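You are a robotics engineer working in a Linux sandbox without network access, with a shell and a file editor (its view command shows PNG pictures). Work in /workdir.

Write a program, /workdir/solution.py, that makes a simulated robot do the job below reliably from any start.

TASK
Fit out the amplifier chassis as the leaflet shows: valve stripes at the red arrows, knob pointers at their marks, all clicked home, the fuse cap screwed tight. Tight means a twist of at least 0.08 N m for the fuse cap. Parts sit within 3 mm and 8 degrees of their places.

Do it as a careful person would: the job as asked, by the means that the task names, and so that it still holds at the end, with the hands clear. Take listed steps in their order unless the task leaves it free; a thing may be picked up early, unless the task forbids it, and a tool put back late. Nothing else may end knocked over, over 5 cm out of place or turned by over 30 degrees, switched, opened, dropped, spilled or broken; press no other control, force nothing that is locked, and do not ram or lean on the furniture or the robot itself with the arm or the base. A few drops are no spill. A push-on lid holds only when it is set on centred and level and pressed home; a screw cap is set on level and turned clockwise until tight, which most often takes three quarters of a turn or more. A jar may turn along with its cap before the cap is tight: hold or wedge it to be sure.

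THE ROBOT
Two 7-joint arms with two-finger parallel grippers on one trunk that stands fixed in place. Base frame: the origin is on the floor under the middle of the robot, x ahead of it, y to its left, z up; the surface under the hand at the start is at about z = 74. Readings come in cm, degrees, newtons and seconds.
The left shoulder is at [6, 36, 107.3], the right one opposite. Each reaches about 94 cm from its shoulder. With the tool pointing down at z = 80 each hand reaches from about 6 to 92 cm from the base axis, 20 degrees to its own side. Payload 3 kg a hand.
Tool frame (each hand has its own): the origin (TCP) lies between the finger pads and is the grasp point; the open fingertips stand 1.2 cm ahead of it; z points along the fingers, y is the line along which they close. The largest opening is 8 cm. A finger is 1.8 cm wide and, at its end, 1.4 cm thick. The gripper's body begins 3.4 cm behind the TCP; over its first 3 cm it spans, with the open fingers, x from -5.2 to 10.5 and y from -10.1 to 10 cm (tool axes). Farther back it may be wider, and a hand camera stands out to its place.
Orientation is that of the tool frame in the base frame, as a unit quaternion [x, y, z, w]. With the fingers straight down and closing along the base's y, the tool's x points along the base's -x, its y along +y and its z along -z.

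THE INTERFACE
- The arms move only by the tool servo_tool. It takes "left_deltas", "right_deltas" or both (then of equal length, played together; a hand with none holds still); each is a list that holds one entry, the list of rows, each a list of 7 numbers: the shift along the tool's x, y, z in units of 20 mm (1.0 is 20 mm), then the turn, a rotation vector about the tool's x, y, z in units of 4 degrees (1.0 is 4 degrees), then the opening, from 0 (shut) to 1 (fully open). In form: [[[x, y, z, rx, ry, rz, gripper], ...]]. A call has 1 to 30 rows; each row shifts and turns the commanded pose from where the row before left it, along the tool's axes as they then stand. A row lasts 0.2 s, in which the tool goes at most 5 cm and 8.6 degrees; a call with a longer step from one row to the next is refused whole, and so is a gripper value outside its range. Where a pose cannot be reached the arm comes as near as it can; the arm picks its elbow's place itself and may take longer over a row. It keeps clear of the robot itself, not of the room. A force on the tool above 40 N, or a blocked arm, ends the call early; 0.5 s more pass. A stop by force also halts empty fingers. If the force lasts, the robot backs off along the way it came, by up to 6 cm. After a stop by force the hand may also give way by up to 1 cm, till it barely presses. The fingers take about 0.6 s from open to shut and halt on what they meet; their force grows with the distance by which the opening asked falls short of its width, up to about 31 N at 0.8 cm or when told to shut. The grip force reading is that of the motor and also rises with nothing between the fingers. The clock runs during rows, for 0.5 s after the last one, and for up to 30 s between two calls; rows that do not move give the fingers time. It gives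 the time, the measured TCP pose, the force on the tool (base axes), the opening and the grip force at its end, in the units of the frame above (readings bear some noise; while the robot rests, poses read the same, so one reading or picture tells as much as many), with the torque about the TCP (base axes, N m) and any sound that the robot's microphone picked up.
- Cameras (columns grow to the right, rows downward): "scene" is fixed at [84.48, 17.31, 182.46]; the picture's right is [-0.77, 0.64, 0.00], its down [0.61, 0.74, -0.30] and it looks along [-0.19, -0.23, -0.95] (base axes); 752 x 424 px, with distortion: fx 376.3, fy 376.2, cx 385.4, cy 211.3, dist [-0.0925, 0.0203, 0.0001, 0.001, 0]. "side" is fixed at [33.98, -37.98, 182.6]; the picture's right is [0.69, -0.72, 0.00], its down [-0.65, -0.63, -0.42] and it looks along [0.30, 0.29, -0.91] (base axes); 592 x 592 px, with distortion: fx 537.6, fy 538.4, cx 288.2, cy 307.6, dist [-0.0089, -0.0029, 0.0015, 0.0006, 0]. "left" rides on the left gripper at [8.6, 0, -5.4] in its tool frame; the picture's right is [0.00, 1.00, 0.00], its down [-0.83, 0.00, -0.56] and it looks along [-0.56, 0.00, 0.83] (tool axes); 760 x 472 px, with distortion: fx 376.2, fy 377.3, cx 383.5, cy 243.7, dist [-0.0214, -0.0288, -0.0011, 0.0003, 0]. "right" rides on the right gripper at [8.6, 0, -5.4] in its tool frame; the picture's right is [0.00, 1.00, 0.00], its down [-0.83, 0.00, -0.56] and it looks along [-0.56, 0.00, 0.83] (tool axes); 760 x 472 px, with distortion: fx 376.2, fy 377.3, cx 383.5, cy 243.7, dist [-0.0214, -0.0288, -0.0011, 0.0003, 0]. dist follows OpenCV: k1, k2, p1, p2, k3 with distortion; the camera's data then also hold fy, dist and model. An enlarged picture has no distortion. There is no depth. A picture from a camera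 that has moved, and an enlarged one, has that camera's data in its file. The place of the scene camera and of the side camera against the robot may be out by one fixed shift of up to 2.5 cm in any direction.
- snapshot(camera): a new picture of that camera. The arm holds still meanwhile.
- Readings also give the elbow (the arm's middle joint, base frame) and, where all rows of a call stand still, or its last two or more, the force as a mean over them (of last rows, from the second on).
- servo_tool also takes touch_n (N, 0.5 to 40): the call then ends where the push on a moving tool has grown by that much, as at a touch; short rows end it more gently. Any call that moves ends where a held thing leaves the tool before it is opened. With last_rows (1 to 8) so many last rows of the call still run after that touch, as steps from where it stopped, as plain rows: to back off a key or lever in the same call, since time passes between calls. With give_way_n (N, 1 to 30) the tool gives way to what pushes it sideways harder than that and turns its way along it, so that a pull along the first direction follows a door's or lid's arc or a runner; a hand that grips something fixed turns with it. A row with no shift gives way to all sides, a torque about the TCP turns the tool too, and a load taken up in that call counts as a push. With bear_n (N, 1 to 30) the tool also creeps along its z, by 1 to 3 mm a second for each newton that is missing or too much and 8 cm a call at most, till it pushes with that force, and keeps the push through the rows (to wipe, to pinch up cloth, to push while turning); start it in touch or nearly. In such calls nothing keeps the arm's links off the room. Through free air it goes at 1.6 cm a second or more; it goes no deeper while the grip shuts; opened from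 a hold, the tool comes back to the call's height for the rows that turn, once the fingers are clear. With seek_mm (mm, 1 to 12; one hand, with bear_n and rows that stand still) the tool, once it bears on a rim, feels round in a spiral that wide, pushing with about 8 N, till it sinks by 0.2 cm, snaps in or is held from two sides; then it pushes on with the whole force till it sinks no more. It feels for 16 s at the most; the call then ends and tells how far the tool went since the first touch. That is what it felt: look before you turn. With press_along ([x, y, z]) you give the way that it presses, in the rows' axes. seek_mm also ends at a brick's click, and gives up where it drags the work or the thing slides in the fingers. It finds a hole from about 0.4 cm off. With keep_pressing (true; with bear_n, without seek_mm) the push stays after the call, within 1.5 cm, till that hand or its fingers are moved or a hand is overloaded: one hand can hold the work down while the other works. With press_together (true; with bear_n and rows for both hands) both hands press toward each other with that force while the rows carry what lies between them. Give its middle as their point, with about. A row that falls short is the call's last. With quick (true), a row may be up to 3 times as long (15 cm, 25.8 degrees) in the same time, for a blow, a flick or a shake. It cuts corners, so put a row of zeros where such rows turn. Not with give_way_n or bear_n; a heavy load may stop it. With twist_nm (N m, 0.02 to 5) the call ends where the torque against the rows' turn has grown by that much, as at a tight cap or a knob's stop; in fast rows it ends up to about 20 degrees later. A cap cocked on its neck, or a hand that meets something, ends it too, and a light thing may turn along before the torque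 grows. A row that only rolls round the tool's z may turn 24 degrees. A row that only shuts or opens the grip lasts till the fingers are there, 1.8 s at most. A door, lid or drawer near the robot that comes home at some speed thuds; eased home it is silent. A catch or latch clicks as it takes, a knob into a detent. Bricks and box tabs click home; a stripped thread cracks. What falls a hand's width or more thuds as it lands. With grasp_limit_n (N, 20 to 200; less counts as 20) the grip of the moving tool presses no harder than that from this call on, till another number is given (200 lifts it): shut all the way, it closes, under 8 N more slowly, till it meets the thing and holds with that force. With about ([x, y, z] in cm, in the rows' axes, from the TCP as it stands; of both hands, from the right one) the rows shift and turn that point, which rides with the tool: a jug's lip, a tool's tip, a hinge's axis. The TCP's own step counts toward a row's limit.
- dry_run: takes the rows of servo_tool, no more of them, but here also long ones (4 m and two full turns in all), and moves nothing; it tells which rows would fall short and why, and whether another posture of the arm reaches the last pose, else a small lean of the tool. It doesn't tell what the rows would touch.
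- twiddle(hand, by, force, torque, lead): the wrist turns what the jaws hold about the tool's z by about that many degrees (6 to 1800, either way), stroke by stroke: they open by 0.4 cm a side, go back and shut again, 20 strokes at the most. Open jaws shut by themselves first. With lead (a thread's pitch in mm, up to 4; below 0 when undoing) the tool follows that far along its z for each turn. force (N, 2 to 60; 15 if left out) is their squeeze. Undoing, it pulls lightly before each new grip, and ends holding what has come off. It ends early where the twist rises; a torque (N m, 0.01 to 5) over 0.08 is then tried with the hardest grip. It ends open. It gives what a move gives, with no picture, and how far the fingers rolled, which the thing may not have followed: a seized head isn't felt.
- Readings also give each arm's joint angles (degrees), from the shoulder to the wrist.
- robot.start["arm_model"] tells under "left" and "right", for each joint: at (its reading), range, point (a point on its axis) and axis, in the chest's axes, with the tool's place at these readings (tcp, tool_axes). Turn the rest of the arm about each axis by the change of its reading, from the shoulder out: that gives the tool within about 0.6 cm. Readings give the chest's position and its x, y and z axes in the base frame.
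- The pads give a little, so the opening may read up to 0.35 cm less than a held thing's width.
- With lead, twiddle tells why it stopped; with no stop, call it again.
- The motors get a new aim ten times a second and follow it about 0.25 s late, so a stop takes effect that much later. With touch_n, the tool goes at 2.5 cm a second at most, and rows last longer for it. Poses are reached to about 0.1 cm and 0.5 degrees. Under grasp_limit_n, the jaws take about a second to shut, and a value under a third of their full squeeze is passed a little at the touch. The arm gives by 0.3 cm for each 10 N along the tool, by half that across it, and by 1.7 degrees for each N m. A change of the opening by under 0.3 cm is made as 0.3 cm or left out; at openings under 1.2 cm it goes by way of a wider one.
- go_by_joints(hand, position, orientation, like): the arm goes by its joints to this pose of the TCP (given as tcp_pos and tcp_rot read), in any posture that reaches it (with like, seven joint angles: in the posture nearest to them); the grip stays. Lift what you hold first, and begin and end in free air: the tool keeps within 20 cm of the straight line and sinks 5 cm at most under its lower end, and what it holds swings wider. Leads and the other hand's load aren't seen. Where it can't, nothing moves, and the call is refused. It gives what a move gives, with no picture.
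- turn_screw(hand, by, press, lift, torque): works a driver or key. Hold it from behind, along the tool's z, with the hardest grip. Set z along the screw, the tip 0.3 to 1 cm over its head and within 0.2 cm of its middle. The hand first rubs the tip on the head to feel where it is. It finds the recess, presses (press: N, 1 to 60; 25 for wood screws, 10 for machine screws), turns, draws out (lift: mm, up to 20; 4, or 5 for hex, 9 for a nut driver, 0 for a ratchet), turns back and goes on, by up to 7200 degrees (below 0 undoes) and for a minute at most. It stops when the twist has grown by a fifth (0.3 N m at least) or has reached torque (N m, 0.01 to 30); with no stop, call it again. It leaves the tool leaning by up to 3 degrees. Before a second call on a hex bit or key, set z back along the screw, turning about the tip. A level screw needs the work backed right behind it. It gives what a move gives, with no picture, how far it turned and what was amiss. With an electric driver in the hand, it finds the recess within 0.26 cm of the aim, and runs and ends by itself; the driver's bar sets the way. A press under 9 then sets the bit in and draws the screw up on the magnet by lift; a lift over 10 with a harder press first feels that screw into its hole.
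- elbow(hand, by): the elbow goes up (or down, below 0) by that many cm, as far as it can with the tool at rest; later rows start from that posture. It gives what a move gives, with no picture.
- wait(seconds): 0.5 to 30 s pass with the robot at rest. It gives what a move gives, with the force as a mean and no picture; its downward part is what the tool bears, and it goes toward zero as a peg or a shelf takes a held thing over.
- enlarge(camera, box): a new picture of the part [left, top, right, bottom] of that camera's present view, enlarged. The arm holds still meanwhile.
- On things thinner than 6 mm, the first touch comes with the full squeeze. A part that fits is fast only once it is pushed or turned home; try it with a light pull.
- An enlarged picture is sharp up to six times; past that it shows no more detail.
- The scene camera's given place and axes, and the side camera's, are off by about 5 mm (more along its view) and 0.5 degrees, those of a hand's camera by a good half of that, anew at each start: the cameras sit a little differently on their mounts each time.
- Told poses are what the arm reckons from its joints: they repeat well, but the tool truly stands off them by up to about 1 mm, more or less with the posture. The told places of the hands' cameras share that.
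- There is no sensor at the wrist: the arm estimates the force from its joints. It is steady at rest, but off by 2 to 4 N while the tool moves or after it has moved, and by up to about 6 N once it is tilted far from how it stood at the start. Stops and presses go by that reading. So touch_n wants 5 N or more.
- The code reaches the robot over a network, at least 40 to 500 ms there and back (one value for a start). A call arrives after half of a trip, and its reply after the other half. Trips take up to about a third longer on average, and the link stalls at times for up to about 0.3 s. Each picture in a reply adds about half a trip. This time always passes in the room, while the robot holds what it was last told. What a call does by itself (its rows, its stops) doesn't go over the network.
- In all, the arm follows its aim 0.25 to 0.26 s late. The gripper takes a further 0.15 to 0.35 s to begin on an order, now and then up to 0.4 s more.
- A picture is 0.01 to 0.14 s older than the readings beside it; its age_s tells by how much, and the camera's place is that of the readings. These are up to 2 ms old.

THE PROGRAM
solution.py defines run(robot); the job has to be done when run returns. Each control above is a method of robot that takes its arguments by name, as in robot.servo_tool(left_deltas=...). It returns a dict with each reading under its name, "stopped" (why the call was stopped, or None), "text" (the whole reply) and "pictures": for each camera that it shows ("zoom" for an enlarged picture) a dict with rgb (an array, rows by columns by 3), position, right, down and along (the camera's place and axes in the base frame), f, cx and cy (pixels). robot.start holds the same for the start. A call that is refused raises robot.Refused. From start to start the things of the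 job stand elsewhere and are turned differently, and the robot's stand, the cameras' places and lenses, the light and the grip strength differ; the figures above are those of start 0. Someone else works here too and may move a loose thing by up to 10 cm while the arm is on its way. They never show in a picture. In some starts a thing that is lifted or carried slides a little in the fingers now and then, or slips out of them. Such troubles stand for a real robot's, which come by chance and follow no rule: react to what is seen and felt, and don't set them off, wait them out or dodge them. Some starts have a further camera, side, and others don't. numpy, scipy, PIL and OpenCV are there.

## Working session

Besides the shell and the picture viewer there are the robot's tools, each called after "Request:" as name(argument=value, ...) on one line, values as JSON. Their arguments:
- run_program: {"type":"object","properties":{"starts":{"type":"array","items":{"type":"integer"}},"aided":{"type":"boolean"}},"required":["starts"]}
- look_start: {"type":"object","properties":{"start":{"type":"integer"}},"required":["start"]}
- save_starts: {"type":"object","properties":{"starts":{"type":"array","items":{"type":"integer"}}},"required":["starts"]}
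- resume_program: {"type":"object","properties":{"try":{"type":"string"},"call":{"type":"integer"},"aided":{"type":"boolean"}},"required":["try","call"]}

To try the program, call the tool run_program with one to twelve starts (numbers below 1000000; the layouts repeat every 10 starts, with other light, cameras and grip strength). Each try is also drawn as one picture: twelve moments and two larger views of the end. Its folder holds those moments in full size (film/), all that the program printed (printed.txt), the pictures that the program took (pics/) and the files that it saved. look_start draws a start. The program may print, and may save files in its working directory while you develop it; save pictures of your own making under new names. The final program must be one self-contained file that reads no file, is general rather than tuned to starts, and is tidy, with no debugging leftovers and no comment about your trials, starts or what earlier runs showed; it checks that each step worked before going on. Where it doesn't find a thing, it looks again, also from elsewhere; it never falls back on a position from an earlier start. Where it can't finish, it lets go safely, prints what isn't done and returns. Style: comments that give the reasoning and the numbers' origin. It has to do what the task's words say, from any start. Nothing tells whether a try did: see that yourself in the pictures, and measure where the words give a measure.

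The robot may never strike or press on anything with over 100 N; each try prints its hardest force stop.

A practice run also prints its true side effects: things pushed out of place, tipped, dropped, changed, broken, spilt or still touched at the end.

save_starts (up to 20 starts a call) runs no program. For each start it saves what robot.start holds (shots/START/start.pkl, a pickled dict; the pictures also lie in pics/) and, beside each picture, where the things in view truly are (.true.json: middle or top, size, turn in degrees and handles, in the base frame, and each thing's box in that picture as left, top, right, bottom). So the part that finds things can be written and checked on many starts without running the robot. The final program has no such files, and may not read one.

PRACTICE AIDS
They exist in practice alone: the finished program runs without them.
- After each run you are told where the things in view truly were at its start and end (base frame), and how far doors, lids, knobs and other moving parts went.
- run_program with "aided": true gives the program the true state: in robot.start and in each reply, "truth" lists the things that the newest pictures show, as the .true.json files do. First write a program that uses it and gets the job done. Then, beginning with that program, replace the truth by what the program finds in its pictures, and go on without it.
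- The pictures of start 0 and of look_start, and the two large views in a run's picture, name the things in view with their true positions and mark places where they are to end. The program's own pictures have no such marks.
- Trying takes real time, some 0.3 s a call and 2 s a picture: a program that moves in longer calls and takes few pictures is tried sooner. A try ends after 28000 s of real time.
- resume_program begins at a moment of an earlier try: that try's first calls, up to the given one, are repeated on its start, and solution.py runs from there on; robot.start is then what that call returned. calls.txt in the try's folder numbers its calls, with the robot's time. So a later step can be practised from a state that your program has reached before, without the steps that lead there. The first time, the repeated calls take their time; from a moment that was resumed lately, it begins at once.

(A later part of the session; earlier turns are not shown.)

```bash
cd /workdir && cat src/80_job.py
```

```text
# ---------------------------------------------------------------------------------------------
# The job
# ---------------------------------------------------------------------------------------------

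MOVES = 15               # tries for one seat; a lying part takes three moves when all goes well
TOUCH = 7.0              # a push that counts as a touch; the force reading drifts by up to 4 N
PRESS = 33.0             # push fits take up to 30 N, and the arm backs off at 40
# Where a part is tried around its aim if it meets a rim: an even spiral out to 0.34 cm.  The
# seats take their parts from about 0.1 cm off, and the aim may be out by twice that.
PROBES = 0.06 * np.sqrt(np.arange(32.0))[:, None] * heading(137.5 * np.arange(32.0))


def squared(hold, endwise):
    """A part's pose in the tool's frame once the pads have centred it and, by its sides, turned it flat to them."""
    along = axis_of(hold) * [1, endwise, 1]
    return frame(turn(swing(axis_of(hold), along)) @ hold[:3, :3], place_of(hold) * [1, 0, 1])


class Job(Scout):

    # ---- taking and leaving

    def approach(self, part, move):
        """Come down around a part, after a last look at it from just above, and shut the fingers."""
        arm, kind = move.arm, part.kind
        rise = kind.hull(part.pose)[:, 2].max() + 1.5 - carry(move.start, fingers(move.opening))[:, 2].min()
        hover, planned = shifted(move.start, max(rise, 3.5) * UP), part.place
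        arm.aperture = move.opening
        self.travel(arm, hover)
        view = arm.picture(part.place, kind.length + 6.0)
        self.bench.mask(view, part)
        pose, score = best_fit([view], kind.shape, part.pose[None], doubt((0.15, 0.15, 0.03), 0.5), (0.3, 0.2, 0.12))
        if part.hides:
            pose = part.pose
        elif score < SURE or norm(place_of(pose) - part.place) > 0.25:
            pose = part.pose
            self.study(part)
            if norm(place_of(pose) - part.place) > 0.2 or angle_between(axis_of(pose), axis_of(part.pose)) > 5.0:
                raise Mishap(f"the {kind.name} has moved")
            self.travel(arm, hover)
        start = shifted(move.start, place_of(pose) - planned)
        arm.glide(shifted(start, 3.0 * UP))
        arm.glide(start, 0.3, touch_n=TOUCH)
        if arm.tool[2, 3] > start[2, 3] + 0.5:  # a finger that lands on the part itself stops higher up than that
            raise Lost(part, "or something next to it is in the fingers' way")
        arm.grip(0.0)
        endwise = move.width == kind.length
        if abs(arm.opening - move.width) > 0.5 + 0.2 * endwise or arm.opening < kind.radius:  # the pads give by up to 0.35 cm
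            arm.grip(move.opening)
            raise Lost(part, "isn't between the fingers as it should be")
        arm.load, arm.touched, arm.hold = part, part, squared(np.linalg.inv(arm.tool) @ pose, endwise)

    def lift(self, arm, opening):
        part = arm.load
        if arm.glide(shifted(arm.tool, 1.6 * UP), 0.4, touch_n=20.0):
            self.let_go(arm, opening)
            raise Lost(part, "didn't come up freely")
        part.seat, part.fast = None, False

    def aim(self, arm, goal, lift):
        """Hold the part that high over its goal, and take a picture that tells how it sits in the fingers."""
        kind = arm.load.kind
        self.travel(arm, shifted(goal @ np.linalg.inv(arm.hold), lift * UP))
        view = arm.picture(place_of(arm.tool @ arm.hold) - 0.25 * kind.length * UP, kind.length + 12.0)
        arm.hold = np.linalg.inv(arm.tool) @ fit_held(view, kind, arm.tool @ arm.hold)
        return view

    def let_go(self, arm, opening):
        """Open the fingers and rise until they are clear of the part."""
        part, arm.load = arm.load, None
        self.bench.put(part, arm.tool @ arm.hold)
        arm.grip(opening)
        rise = part.kind.hull(part.pose)[:, 2].max() + 1.5 - carry(arm.tool, fingers(opening))[:, 2].min()
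        arm.glide(shifted(arm.tool, max(rise, 3.5) * UP), 1.0)

    def put_down(self, arm, goal, opening):
        self.aim(arm, goal, 1.8)
        # Short rows keep the touch light, although the stop takes effect 0.25 s late.
        arm.glide(shifted(goal @ np.linalg.inv(arm.hold), -0.9 * UP), 0.085, touch_n=5.0)
        self.let_go(arm, opening)

    def put_aside(self, arm):
        """Put down what the hand holds, in any way in which it will rest."""
        if (goal := Room(self.bench, arm.load).rest_for(arm)) is None:
            raise Mishap(f"there is no room to put down the {arm.load.kind.name}")
        self.put_down(arm, goal, min(arm.opening + 2.0, 8.0))

    def shove(self, part, move):
        arm = move.arm
        arm.aperture = 0.0
        self.travel(arm, shifted(move.start, 4.0 * UP))
        if arm.glide(move.start, 0.3, touch_n=TOUCH) or arm.glide(move.end, 0.3, touch_n=2 * TOUCH):
            arm.glide(shifted(arm.tool, 4.0 * UP), 1.0)
            raise Lost(part, "can't be pushed along")
        arm.glide(shifted(arm.tool, 0.8 * unit(place_of(move.start) - place_of(move.end)) + 0.3 * UP), 0.5)
        arm.glide(shifted(arm.tool, 4.0 * UP), 1.0)
        part.pose = move.pose

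    # ---- fitting

    def sight(self, arm, seat, spin):
        """The tool's pose for a part at home.  With part and chassis in one picture, the errors of arm and camera drop out."""
        view = self.aim(arm, seat.pose(self.bench.chassis, spin=spin), seat.mouth - seat.depth + 1.3)
        self.bench.mask(view, arm.load)
        view.hide(arm.load.kind.hull(arm.tool @ arm.hold))
        if (chassis := sight_chassis(view, self.bench.chassis)) is None:
            raise Moved("the chassis isn't where it was")
        creep = np.linalg.inv(self.bench.chassis) @ chassis  # the pushes shift it a little
        self.bench.move_chassis(self.bench.chassis @ frame(yawed(0.5 * bearing(creep[:3, 0])), place_of(creep) * [0.5, 0.5, 0.0]))
        return seat.pose(chassis, spin=spin) @ np.linalg.inv(arm.hold)

    def press(self, arm, tool, seat):
        """Lower the part lightly and, unless it has met a rim, push it home."""
        arm.push(shifted(tool, -0.6 * UP), TOUCH)
        height = arm.tool[2, 3] - tool[2, 3]
        if not seat.clicks:
            arm.load.fast = height <= seat.entered
        elif height <= seat.entered:
            # A push bends the arm up by 0.05 cm for each N, and outwards by a quarter of that.
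            inward = unit((arm.shoulder - place_of(tool)) * [1, 1, 0])
            arm.push(shifted(arm.tool, (1.7 + height) * (inward / 4.0 - UP)), PRESS)

    def insert(self, arm, goal, seat):
        """Try the part at its aim and then around it.  It is lifted in between, as sliding on a rim would tilt it."""
        mouth, spin = seat.mouth - seat.depth, bearing((np.linalg.inv(self.bench.chassis) @ goal)[:3, 0])
        for number, probe in enumerate(PROBES):
            if number % 8 == 0:  # it may have slid in the fingers meanwhile
                tool = self.sight(arm, seat, spin)
            arm.glide(shifted(tool, probe + (mouth + 0.45) * UP), 0.5)
            self.press(arm, shifted(tool, probe), seat)
            if arm.load.fast:
                return
            clear = frame(arm.tool[:3, :3], [*arm.tool[:2, 3], tool[2, 3] + mouth + 0.7])
            if seat.kind is not FUSE_CAP:
                arm.glide(clear, 0.5)
            elif arm.glide(clear, 0.2, touch_n=10.0):  # a cap that resists has caught its thread
                return
        raise Mishap(f"the {seat.kind.name} didn't go into its seat")

    def screw_on(self, arm):
        """Turn the cap until the twist has twice in a row reached nearly twice what is asked for."""
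        part, start, stops = arm.load, arm.tool, 0
        arm.load = None
        for _ in range(30):  # the thread takes about two turns, or 16 strokes
            arm.reply = arm.robot.twiddle(hand=arm.side, by=45.0, force=15.0, torque=0.15, lead=1.5)
            stops = stops + 1 if "twist" in (arm.reply["stopped"] or "") else 0
            arm.aperture = arm.opening
            start[2, 3] = arm.tool[2, 3]
            arm.glide(start)
            if stops == 2:
                break
        arm.load = part
        return stops == 2

    def install(self, arm, goal, move):
        part, seat = arm.load, move.seat
        if part.seat:  # it may only have to be turned, set upright or pressed
            tool = goal @ np.linalg.inv(arm.hold)
            arm.glide(frame(tool[:3, :3], [*tool[:2, 3], arm.tool[2, 3]]), 0.5)
            self.press(arm, tool, seat)
            if not part.fast:
                self.lift(arm, move.opening)
        if not part.fast:
            self.insert(arm, goal, seat)
        if seat.kind is FUSE_CAP:
            part.fast = self.screw_on(arm)
        self.let_go(arm, move.opening)
        if not part.hides:
            self.verify(part, seat, [arm.picture(part.place, part.kind.length + 6.0)])

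    def verify(self, part, seat, views=()):
        """Look at a part that has been fitted.  Rework is a risk, so a fault has to show twice.

        In between the chassis is sighted anew: a part that clings to an opening finger drags it along.
        """
        placing, fast = np.linalg.inv(self.bench.chassis) @ part.pose, part.fast
        with contextlib.suppress(Lost):
            self.study(part, views)
        if not self.is_home(part):
            part.pose, part.seat, part.fast = self.bench.chassis @ placing, seat, fast
            self.locate()
            self.study(part)

    def is_home(self, part):
        """Whether a part is fast, and well within the 8 degrees that are asked for.  Its seat leaves it 0.1 cm of play."""
        if not part.fast:
            return False
        error = np.linalg.inv(part.seat.pose(self.bench.chassis)) @ part.pose
        return (norm(error[:2, 3]) < 0.5 and abs(error[2, 3]) < 0.4 and part.tilt < part.seat.lean
                and (not part.kind.mark or part.marked and abs(bearing(error[:3, 0])) < 5.0))

    def is_done(self, seat):
        return any(part.seat is seat and self.is_home(part) for part in self.bench.parts)

    def choose(self, seat):
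        """The part for a seat and its next move, or else a move that gets a neighbour out of its way."""
        parts = ([part for part in self.bench.parts if part.seat is seat]
                 or [part for part in self.bench.parts if part.kind is seat.kind and not part.seat])
        if not parts:
            raise Missing(seat)
        part = min(parts, key=lambda part: Planner(self.bench, self.arms, part, seat).effort())
        if not part.seat:
            self.study(part)
        planner = Planner(self.bench, self.arms, part, seat)
        move, effort = planner.best(), planner.effort()
        if move and planner.taking.min() <= AWKWARD:
            return part, move
        near = [other for other in self.bench.parts if other is not part and not other.seat and norm(other.place - part.place) < 15.0]
        eased = {other: min(Planner(self.bench, self.arms, part, seat, other).effort(), 99.0) + 0.1 * norm(other.place - part.place) for other in near}
        near.sort(key=eased.get)
        if cleared := self.clear([other for other in near if eased[other] + DETOUR < min(effort, 99.0)], part):
            return cleared
        if (shove := planner.shove()) and (move is None or shove.cost + DETOUR / 2 < planner.taking.min()):
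            return part, shove
        if choice := (part, move) if move else self.clear(near, part):  # it may take more than one out of the way
            return choice
        raise Stuck(f"the {part.kind.name} can't be taken")

    def clear(self, others, part):
        """The first of these parts that can be moved out of the way of another, with its move; else None."""
        for other in others:
            self.study(other)
            if move := Planner(self.bench, self.arms, other, next(seat for seat in SEATS if seat.kind is other.kind)).away_from(part.place):
                return other, move
        return None

    def advance(self, seat):
        """Make one move that brings a part nearer to this seat."""
        part, move = self.choose(seat)
        if not move.width:
            return self.shove(part, move)
        self.bench.failures.append(move.start)  # it counts as one until the part has been taken
        self.approach(part, move)
        if not (move.seat and part.seat is move.seat):
            self.lift(move.arm, move.opening)
        self.bench.failures.pop()
        if move.seat:
            self.install(move.arm, move.pose, move)
        else:
            self.put_down(move.arm, move.pose, move.opening)

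    def recover(self, mishap):
        """Get the hands free, and find again whatever has gone astray."""
        for arm in self.arms:
            if arm.load:
                self.put_aside(arm)
        if isinstance(mishap, Moved):
            self.locate()
        if isinstance(mishap, (Missing, Moved)):
            self.survey()
            if isinstance(mishap, Missing) and mishap.seat.kind is FUSE_CAP and all(part.kind is not FUSE_CAP for part in self.bench.parts):
                self.bench.parts.append(Part(FUSE_CAP, mishap.seat.pose(self.bench.chassis), mishap.seat))  # feel for it there
        elif mishap.place is not None:
            self.search_near(mishap.place)

    def attempt(self, step, *arguments):
        """Take a step, and if it goes wrong put things in order again, as far as that can be done.  Gives the mishaps."""
        mishaps = []
        for _ in range(4):
            try:
                step(*arguments)
                break
            except Mishap as mishap:
                print(f"Trouble: {mishap}.")
                mishaps.append(mishap)
                step, arguments = self.recover, [mishap]
        return mishaps

    def fit(self, seat):
        covered = [other for other in SEATS[:SEATS.index(seat)] if other.spot == seat.spot]
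        for _ in range(MOVES):
            if self.is_done(seat) or not all(map(self.is_done, covered)) or any(arm.load for arm in self.arms):
                break
            if any(isinstance(mishap, Stuck) for mishap in self.attempt(self.advance, seat)):
                break

    def inspect(self):
        """Look again at each part that shows: fitting its neighbours may have disturbed it."""
        for part in sorted(self.bench.parts, key=lambda part: -part.place[1]):
            if part.fast and part.kind not in (SMALL_VALVE, FUSE, FUSE_CAP):
                self.attempt(self.verify, part, part.seat)

    def finish(self):
        """Bring both hands clear of the work, and tell what isn't done."""
        for arm in self.arms:
            if arm.load:
                self.attempt(self.put_aside, arm)
            self.attempt(self.travel, arm, arm.home)
        for number, seat in enumerate(SEATS, 1):
            if not self.is_done(seat):
                print(f"Not done: step {number}, the {seat.kind.name}.")


def run(robot):
    job = Job(robot)
    try:
        job.set_up()
        job.survey()
        for _ in range(3):
            for seat in SEATS:
                job.fit(seat)
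            job.inspect()
            if all(map(job.is_done, SEATS)):
                break
    except Mishap as mishap:
        print(f"Trouble: {mishap}.")
    job.finish()
```

Request:
run_program(starts=[11,14,13], aided=true)

```text
start 11: the program ran to its end; ended at 2423 s after 923 calls; force stops 0; side effects: none; picture: runs/031_start11/film.png
truly, at the start (base frame, cm): amplifier chassis middle [66.5, -11.0, 80.1], turned -90.0 degrees; glass fuse middle [66.0, -50.0, 76.4], turned -90.0 degrees; small valve middle [66.0, 26.0, 78.1], turned -90.0 degrees; screening can middle [80.2, -33.0, 76.2], turned 49.0 degrees; small valve middle [66.0, 19.0, 78.1], turned -90.0 degrees; screening can middle [74.3, -39.2, 76.2], turned -29.0 degrees; small valve middle [62.8, 8.8, 76.8], turned 30.0 degrees; screening can middle [76.5, -48.0, 78.0], turned -90.0 degrees; output valve middle [75.0, 19.0, 79.7], turned -65.0 degrees; output valve middle [66.7, 13.8, 77.5], turned 85.0 degrees; rectifier valve middle [75.0, 26.0, 78.9], turned -55.0 degrees; filter capacitor middle [52.2, -33.2, 76.5], turned 101.0 degrees; filter capacitor middle [65.3, -37.2, 76.6], turned 27.0 degrees; red pointer knob middle [47.0, -40.4, 74.9], turned 179.0 degrees; blue pointer knob middle [51.6, 12.9, 75.7], turned 89.0 degrees; green pointer knob middle [50.7, 28.6, 75.7], turned -121.0 degrees
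truly, at the end (base frame, cm): amplifier chassis middle [66.4, -11.0, 80.1], turned -90.0 degrees; glass fuse middle [58.9, -24.5, 81.0], turned -90.0 degrees; small valve middle [64.6, -4.5, 82.5], turned 80.0 degrees; screening can middle [64.6, -10.5, 82.7], turned -91.0 degrees; small valve middle [64.6, 1.5, 82.5], turned 10.0 degrees; screening can middle [64.6, -4.5, 82.7], turned 147.0 degrees; small valve middle [64.6, -10.5, 82.5], turned 50.0 degrees; screening can middle [64.6, 1.5, 82.7], turned -88.0 degrees; output valve middle [72.0, 1.5, 84.3], turned -91.0 degrees; output valve middle [72.0, -5.0, 84.2], turned -90.0 degrees; rectifier valve middle [72.0, -11.5, 83.5], turned -90.0 degrees; filter capacitor middle [64.6, -23.5, 82.3], turned 101.0 degrees; filter capacitor middle [64.6, -16.8, 82.3], turned -50.0 degrees; red pointer knob middle [59.1, 2.0, 80.6], turned -89.0 degrees; blue pointer knob middle [59.1, -3.3, 80.6], turned -90.0 degrees; green pointer knob middle [59.1, -8.6, 80.6], turned -90.0 degrees
5 -0.  ] | truth output valve [72.0, 1.5, 84.3] tilt 1 yaw -91.0
  study #876-880 screening can views 2 score 0.97/0.83 [64.69  1.33 82.84] tilt 0.0/-146 spin -0.2 marked False moved [-0.02  0.01  0.  ] off seat [ 0.04 -0.12 -0.  ] | truth screening can [64.6, 1.5, 82.7] tilt 0 yaw -88.0
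  study #880-884 blue knob views 2 score 0.92/0.64 [59.18 -3.43 80.74] tilt 0.0/-160 spin 0.3 marked True moved [ 0.04 -0.12 -0.  ] off seat [ 0.02 -0.06 -0.  ] | truth blue pointer knob [59.1, -3.3, 80.6] tilt 0 yaw -90.0
  study #884-888 screening can views 2 score 0.97/0.83 [64.68 -4.62 82.84] tilt 0.0/144 spin 130.0 marked False moved [0.01 0.03 0.  ] off seat [ 0.02 -0.07 -0.  ] | truth screening can [64.6, -4.5, 82.7] tilt 0 yaw 147.0
  study #888-892 output valve views 2 score 0.91 [72.05 -5.12 84.44] tilt 0.0/-152 spin 179.7 marked True moved [-0.   -0.03 -0.  ] off seat [-0.02 -0.09 -0.  ] | truth output valve [72.0, -5.0, 84.2] tilt 0 yaw -90.0
  study #892-896 green knob views 2 score 0.98/0.67 [59.19 -8.71 80.74] tilt 0.0/157 spin -0.2 marked True moved [ 0.03 -0.02 -0.  ] off seat [ 0.01 -0.04 -0.  ] | truth green pointer knob [59.1, -8.6, 80.6] tilt 0 yaw -90.0
  study #896-900 screening can views 2 score 0.95/0.79 [ 64.68 -10.64  82.84] tilt 0.0/-145 spin 150.1 marked False moved [ 0.02 -0.11 -0.  ] off seat [-0.01 -0.09 -0.  ] | truth screening can [64.6, -10.5, 82.7] tilt 0 yaw -91.0
  study #900-906 rectifier valve views 3 score 0.73 [ 72.03 -11.57  83.64] tilt 0.0/136 spin -179.6 marked True moved [ 0.04 -0.09 -0.  ] off seat [-0.06 -0.05 -0.  ] | truth rectifier valve [72.0, -11.5, 83.5] tilt 1 yaw -90.0
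  study #906-910 yellow knob views 2 score 0.99/0.67 [ 59.19 -14.05  80.74] tilt 0.0/62 spin 0.4 marked True moved [-0.02 -0.01 -0.  ] off seat [-0.01 -0.08 -0.  ] 
  study #910-914 filter capacitor views 2 score 0.76/0.60 [ 64.67 -16.92  82.44] tilt 0.0/-89 spin -160.0 marked False moved [-0.01  0.01  0.  ] off seat [-0.03 -0.07  0.  ] | truth filter capacitor [64.6, -16.8, 82.3] tilt 0 yaw -50.0
  study #914-918 white knob views 2 score 0.91/0.62 [ 59.17 -19.3   80.74] tilt 0.0/119 spin 0.2 marked True moved [-0.02  0.03  0.  ] off seat [-0.04 -0.03 -0.  ] 
  study #918-922 filter capacitor views 2 score 0.71/0.67 [ 64.63 -23.56  82.44] tilt 0.0/-72 spin -79.5 marked False moved [-0.03 -0.01 -0.  ] off seat [-0.1  -0.11  0.  ] | truth filter capacitor [64.6, -23.5, 82.3] tilt 0 yaw 101.0
RESULT ++++++++++++++++++ troubles 2 t=2423 real=1614 calls=923

start 14: the program ran to its end; ended at 2039 s after 764 calls; force stops 0; side effects: none; picture: runs/031_start14/film.png
truly, at the start (base frame, cm): amplifier chassis middle [76.5, -11.0, 80.1], turned -90.0 degrees; glass fuse middle [76.0, -50.0, 76.4], turned -90.0 degrees; small valve middle [76.0, 26.0, 78.1], turned -90.0 degrees; screening can middle [87.6, -36.7, 76.2], turned -55.0 degrees; small valve middle [76.0, 19.0, 78.1], turned -90.0 degrees; screening can middle [82.8, -37.3, 76.2], turned -9.0 degrees; small valve middle [76.0, 12.0, 78.1], turned -90.0 degrees; screening can middle [86.5, -48.0, 78.0], turned -90.0 degrees; output valve middle [85.0, 19.0, 79.7], turned -65.0 degrees; output valve middle [85.0, 12.0, 79.7], turned -110.0 degrees; rectifier valve middle [85.0, 26.0, 78.9], turned -55.0 degrees; filter capacitor middle [73.7, -35.6, 76.6], turned 57.0 degrees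; filter capacitor middle [76.5, -42.0, 77.7], turned -90.0 degrees; red pointer knob middle [61.1, -44.8, 75.7], turned 143.0 degrees; blue pointer knob middle [53.0, 13.7, 74.9], turned 166.0 degrees; green pointer knob middle [59.5, 26.2, 75.3], turned 151.0 degrees
truly, at the end (base frame, cm): amplifier chassis middle [76.5, -11.0, 80.1], turned -90.0 degrees; glass fuse middle [68.9, -24.5, 81.0], turned 160.0 degrees; small valve middle [74.7, 1.5, 82.5], turned -79.0 degrees; screening can middle [74.7, -10.5, 82.7], turned 120.0 degrees; small valve middle [74.7, -10.5, 82.5], turned -10.0 degrees; screening can middle [74.7, -4.5, 82.7], turned -113.0 degrees; small valve middle [74.6, -4.5, 82.5], turned -1.0 degrees; screening can middle [74.7, 1.5, 82.7], turned -57.0 degrees; output valve middle [82.0, 1.5, 84.3], turned -91.0 degrees; output valve middle [82.0, -5.0, 84.3], turned -91.0 degrees; rectifier valve middle [82.0, -11.5, 83.5], turned -88.0 degrees; filter capacitor middle [74.6, -23.4, 82.3], turned 141.0 degrees; filter capacitor middle [74.6, -16.8, 82.3], turned -30.0 degrees; red pointer knob middle [69.2, 2.0, 80.6], turned -91.0 degrees; blue pointer knob middle [69.2, -3.3, 80.6], turned -91.0 degrees; green pointer knob middle [69.2, -8.6, 80.6], turned -90.0 degrees
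07 -0.01] | truth output valve [82.0, 1.5, 84.3] tilt 1 yaw -91.0
  study #711-715 screening can views 2 score 0.88/0.72 [74.59  1.49 82.78] tilt 0.0/-152 spin 29.8 marked False moved [-0.02  0.06 -0.  ] off seat [-0.03 -0.03 -0.  ] | truth screening can [74.7, 1.5, 82.7] tilt 0 yaw -57.0
  study #715-719 blue knob views 2 score 0.89/0.64 [69.08 -3.27 80.68] tilt 0.0/132 spin -1.2 marked True moved [-0.04  0.04 -0.  ] off seat [-0.04  0.01 -0.  ] | truth blue pointer knob [69.2, -3.3, 80.6] tilt 0 yaw -91.0
  study #719-723 screening can views 2 score 0.88/0.72 [74.59 -4.51 82.78] tilt 0.0/171 spin -139.9 marked False moved [0.02 0.02 0.  ] off seat [-0.04 -0.03 -0.  ] | truth screening can [74.7, -4.5, 82.7] tilt 0 yaw -113.0
  study #723-730 output valve views 2 score 0.88 [81.91 -4.99 84.38] tilt 0.0/-149 spin 178.8 marked True moved [-0.01 -0.04  0.  ] off seat [-0.11 -0.02 -0.  ] | truth output valve [82.0, -5.0, 84.3] tilt 1 yaw -91.0
  study #730-734 green knob views 2 score 0.97/0.68 [69.07 -8.63 80.68] tilt 0.0/-152 spin -0.4 marked True moved [-0.06 -0.05  0.  ] off seat [-0.05 -0.05 -0.  ] | truth green pointer knob [69.2, -8.6, 80.6] tilt 0 yaw -90.0
  study #734-739 screening can views 2 score 0.94/0.76 [ 74.55 -10.51  82.78] tilt 0.0/-84 spin 130.0 marked False moved [-0.05  0.    0.  ] off seat [-0.07 -0.03 -0.  ] | truth screening can [74.7, -10.5, 82.7] tilt 0 yaw 120.0
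  study #739-745 rectifier valve views 3 score 0.70 [ 81.89 -11.51  83.58] tilt 0.0/-154 spin -178.6 marked True moved [-0.04 -0.02 -0.  ] off seat [-0.14 -0.04 -0.  ] | truth rectifier valve [82.0, -11.5, 83.5] tilt 1 yaw -88.0
  study #745-749 yellow knob views 2 score 0.97/0.67 [ 69.05 -13.88  80.68] tilt 0.0/171 spin 0.7 marked True moved [-0.07  0.03 -0.  ] off seat [-0.08  0.   -0.  ] 
  study #749-755 filter capacitor views 3 score 0.72/0.55 [ 74.46 -16.8   82.38] tilt 0.0/165 spin 60.0 marked False moved [-0.03  0.02 -0.  ] off seat [-0.17 -0.02  0.  ] | truth filter capacitor [74.6, -16.8, 82.3] tilt 1 yaw -30.0
  study #755-759 white knob views 2 score 0.88/0.64 [ 69.09 -19.2   80.68] tilt 0.0/-48 spin 0.9 marked True moved [ 0.   -0.07 -0.  ] off seat [-0.04 -0.02 -0.  ] 
  study #759-763 filter capacitor views 2 score 0.75/0.62 [ 74.51 -23.38  82.38] tilt 0.0/58 spin 0.2 marked False moved [-0.03  0.03 -0.  ] off seat [-0.13 -0.    0.  ] | truth filter capacitor [74.6, -23.4, 82.3] tilt 0 yaw 141.0
RESULT ++++++++++++++++++ troubles 0 t=2039 real=1338 calls=764

start 13: the program ran to its end; ended at 2511 s after 946 calls; force stops 0; side effects: none; picture: runs/031_start13/film.png
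truly, at the start (base frame, cm): amplifier chassis middle [76.5, -1.0, 80.1], turned -90.0 degrees; glass fuse middle [76.0, -40.0, 76.4], turned -90.0 degrees; small valve middle [76.0, 36.0, 78.1], turned -90.0 degrees; screening can middle [80.9, -26.2, 76.2], turned -21.0 degrees; small valve middle [76.0, 29.0, 78.1], turned -90.0 degrees; screening can middle [86.5, -31.0, 78.0], turned -90.0 degrees; small valve middle [80.2, 24.5, 75.8], turned 89.0 degrees; screening can middle [86.5, -38.0, 78.0], turned -90.0 degrees; output valve middle [85.0, 29.0, 79.7], turned -65.0 degrees; output valve middle [89.8, 23.1, 76.3], turned -87.0 degrees; rectifier valve middle [85.0, 36.0, 78.9], turned -55.0 degrees; filter capacitor middle [73.3, -23.5, 76.5], turned 49.0 degrees; filter capacitor middle [67.4, -24.1, 76.5], turned -5.0 degrees; red pointer knob middle [68.9, -36.7, 75.7], turned 161.0 degrees; blue pointer knob middle [67.0, 22.0, 75.7], turned -115.0 degrees; green pointer knob middle [65.3, 39.3, 75.7], turned -107.0 degrees
truly, at the end (base frame, cm): amplifier chassis middle [76.5, -1.0, 80.1], turned -90.0 degrees; glass fuse middle [69.0, -14.5, 81.0], turned -90.0 degrees; small valve middle [74.7, 5.5, 82.5], turned -121.0 degrees; screening can middle [74.7, -0.5, 82.7], turned -34.0 degrees; small valve middle [74.7, 11.5, 82.4], turned 180.0 degrees; screening can middle [74.7, 5.5, 82.7], turned -60.0 degrees; small valve middle [74.8, -0.5, 82.5], turned -74.0 degrees; screening can middle [74.7, 11.5, 82.7], turned -100.0 degrees; output valve middle [82.1, 11.5, 84.3], turned -90.0 degrees; output valve middle [82.1, 5.0, 84.3], turned -90.0 degrees; rectifier valve middle [82.1, -1.5, 83.5], turned -90.0 degrees; filter capacitor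 middle [74.7, -13.4, 82.3], turned 6.0 degrees; filter capacitor middle [74.6, -6.8, 82.3], turned 162.0 degrees; red pointer knob middle [69.2, 12.0, 80.6], turned -90.0 degrees; blue pointer knob middle [69.2, 6.7, 80.6], turned -88.0 degrees; green pointer knob middle [69.2, 1.4, 80.6], turned -90.0 degrees
 -0.02 -0.  ] off seat [-0.03  0.03 -0.  ] | truth output valve [82.1, 11.5, 84.3] tilt 1 yaw -90.0
  study #897-901 screening can views 2 score 0.92/0.77 [74.8  11.56 82.82] tilt 0.0/96 spin -10.1 marked False moved [ 0.02 -0.02  0.  ] off seat [ 0.04  0.02 -0.  ] | truth screening can [74.7, 11.5, 82.7] tilt 0 yaw -100.0
  study #901-905 blue knob views 2 score 0.95/0.62 [69.28  6.73 80.72] tilt 0.0/-152 spin 2.4 marked True moved [-0.   -0.04 -0.  ] off seat [0.01 0.   0.  ] | truth blue pointer knob [69.2, 6.7, 80.6] tilt 0 yaw -88.0
  study #905-909 screening can views 2 score 0.90/0.76 [74.8   5.53 82.82] tilt 0.0/144 spin 30.3 marked False moved [ 0.06 -0.02  0.  ] off seat [ 0.03 -0.01 -0.  ] | truth screening can [74.7, 5.5, 82.7] tilt 0 yaw -60.0
  study #909-913 output valve views 2 score 0.79 [82.1   5.07 84.42] tilt 0.0/159 spin -179.6 marked True moved [ 0.05 -0.   -0.  ] off seat [-0.07  0.01 -0.  ] | truth output valve [82.1, 5.0, 84.3] tilt 1 yaw -90.0
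  study #913-917 green knob views 2 score 0.97/0.66 [69.28  1.44 80.72] tilt 0.0/-160 spin -0.2 marked True moved [ 0.01  0.   -0.  ] off seat [-0.    0.01 -0.  ] | truth green pointer knob [69.2, 1.4, 80.6] tilt 0 yaw -90.0
  study #917-921 screening can views 2 score 0.91/0.79 [74.82 -0.43 82.82] tilt 0.0/112 spin -20.0 marked False moved [0.07 0.07 0.  ] off seat [ 0.03  0.02 -0.  ] | truth screening can [74.7, -0.5, 82.7] tilt 0 yaw -34.0
  study #921-925 rectifier valve views 2 score 0.75 [82.11 -1.43 83.62] tilt 0.0/160 spin -178.9 marked True moved [ 0.01 -0.01 -0.  ] off seat [-0.08  0.01 -0.  ] | truth rectifier valve [82.1, -1.5, 83.5] tilt 1 yaw -90.0
  study #925-929 yellow knob views 2 score 0.97/0.67 [69.3  -3.83 80.72] tilt 0.0/149 spin 0.9 marked True moved [ 0.01  0.05 -0.  ] off seat [ 0.    0.04 -0.  ] 
  study #929-935 filter capacitor views 3 score 0.68/0.53 [74.76 -6.78 82.43] tilt 0.0/-27 spin 79.4 marked False moved [0.09 0.01 0.  ] off seat [-0.04 -0.03  0.01] | truth filter capacitor [74.6, -6.8, 82.3] tilt 1 yaw 162.0
  study #935-939 white knob views 2 score 0.93/0.66 [69.3  -9.15 80.72] tilt 0.0/120 spin 0.2 marked True moved [-0.01 -0.03  0.  ] off seat [-0.    0.01  0.  ] 
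  study #939-945 filter capacitor views 2 score 0.85/0.63 [ 74.73 -13.36  82.43] tilt 0.0/3 spin 0.1 marked False moved [-0.02 -0.04  0.  ] off seat [-0.08 -0.01  0.01] | truth filter capacitor [74.7, -13.4, 82.3] tilt 0 yaw 6.0
RESULT ++++++++++++++++++ troubles 0 t=2510 real=1808 calls=946
```

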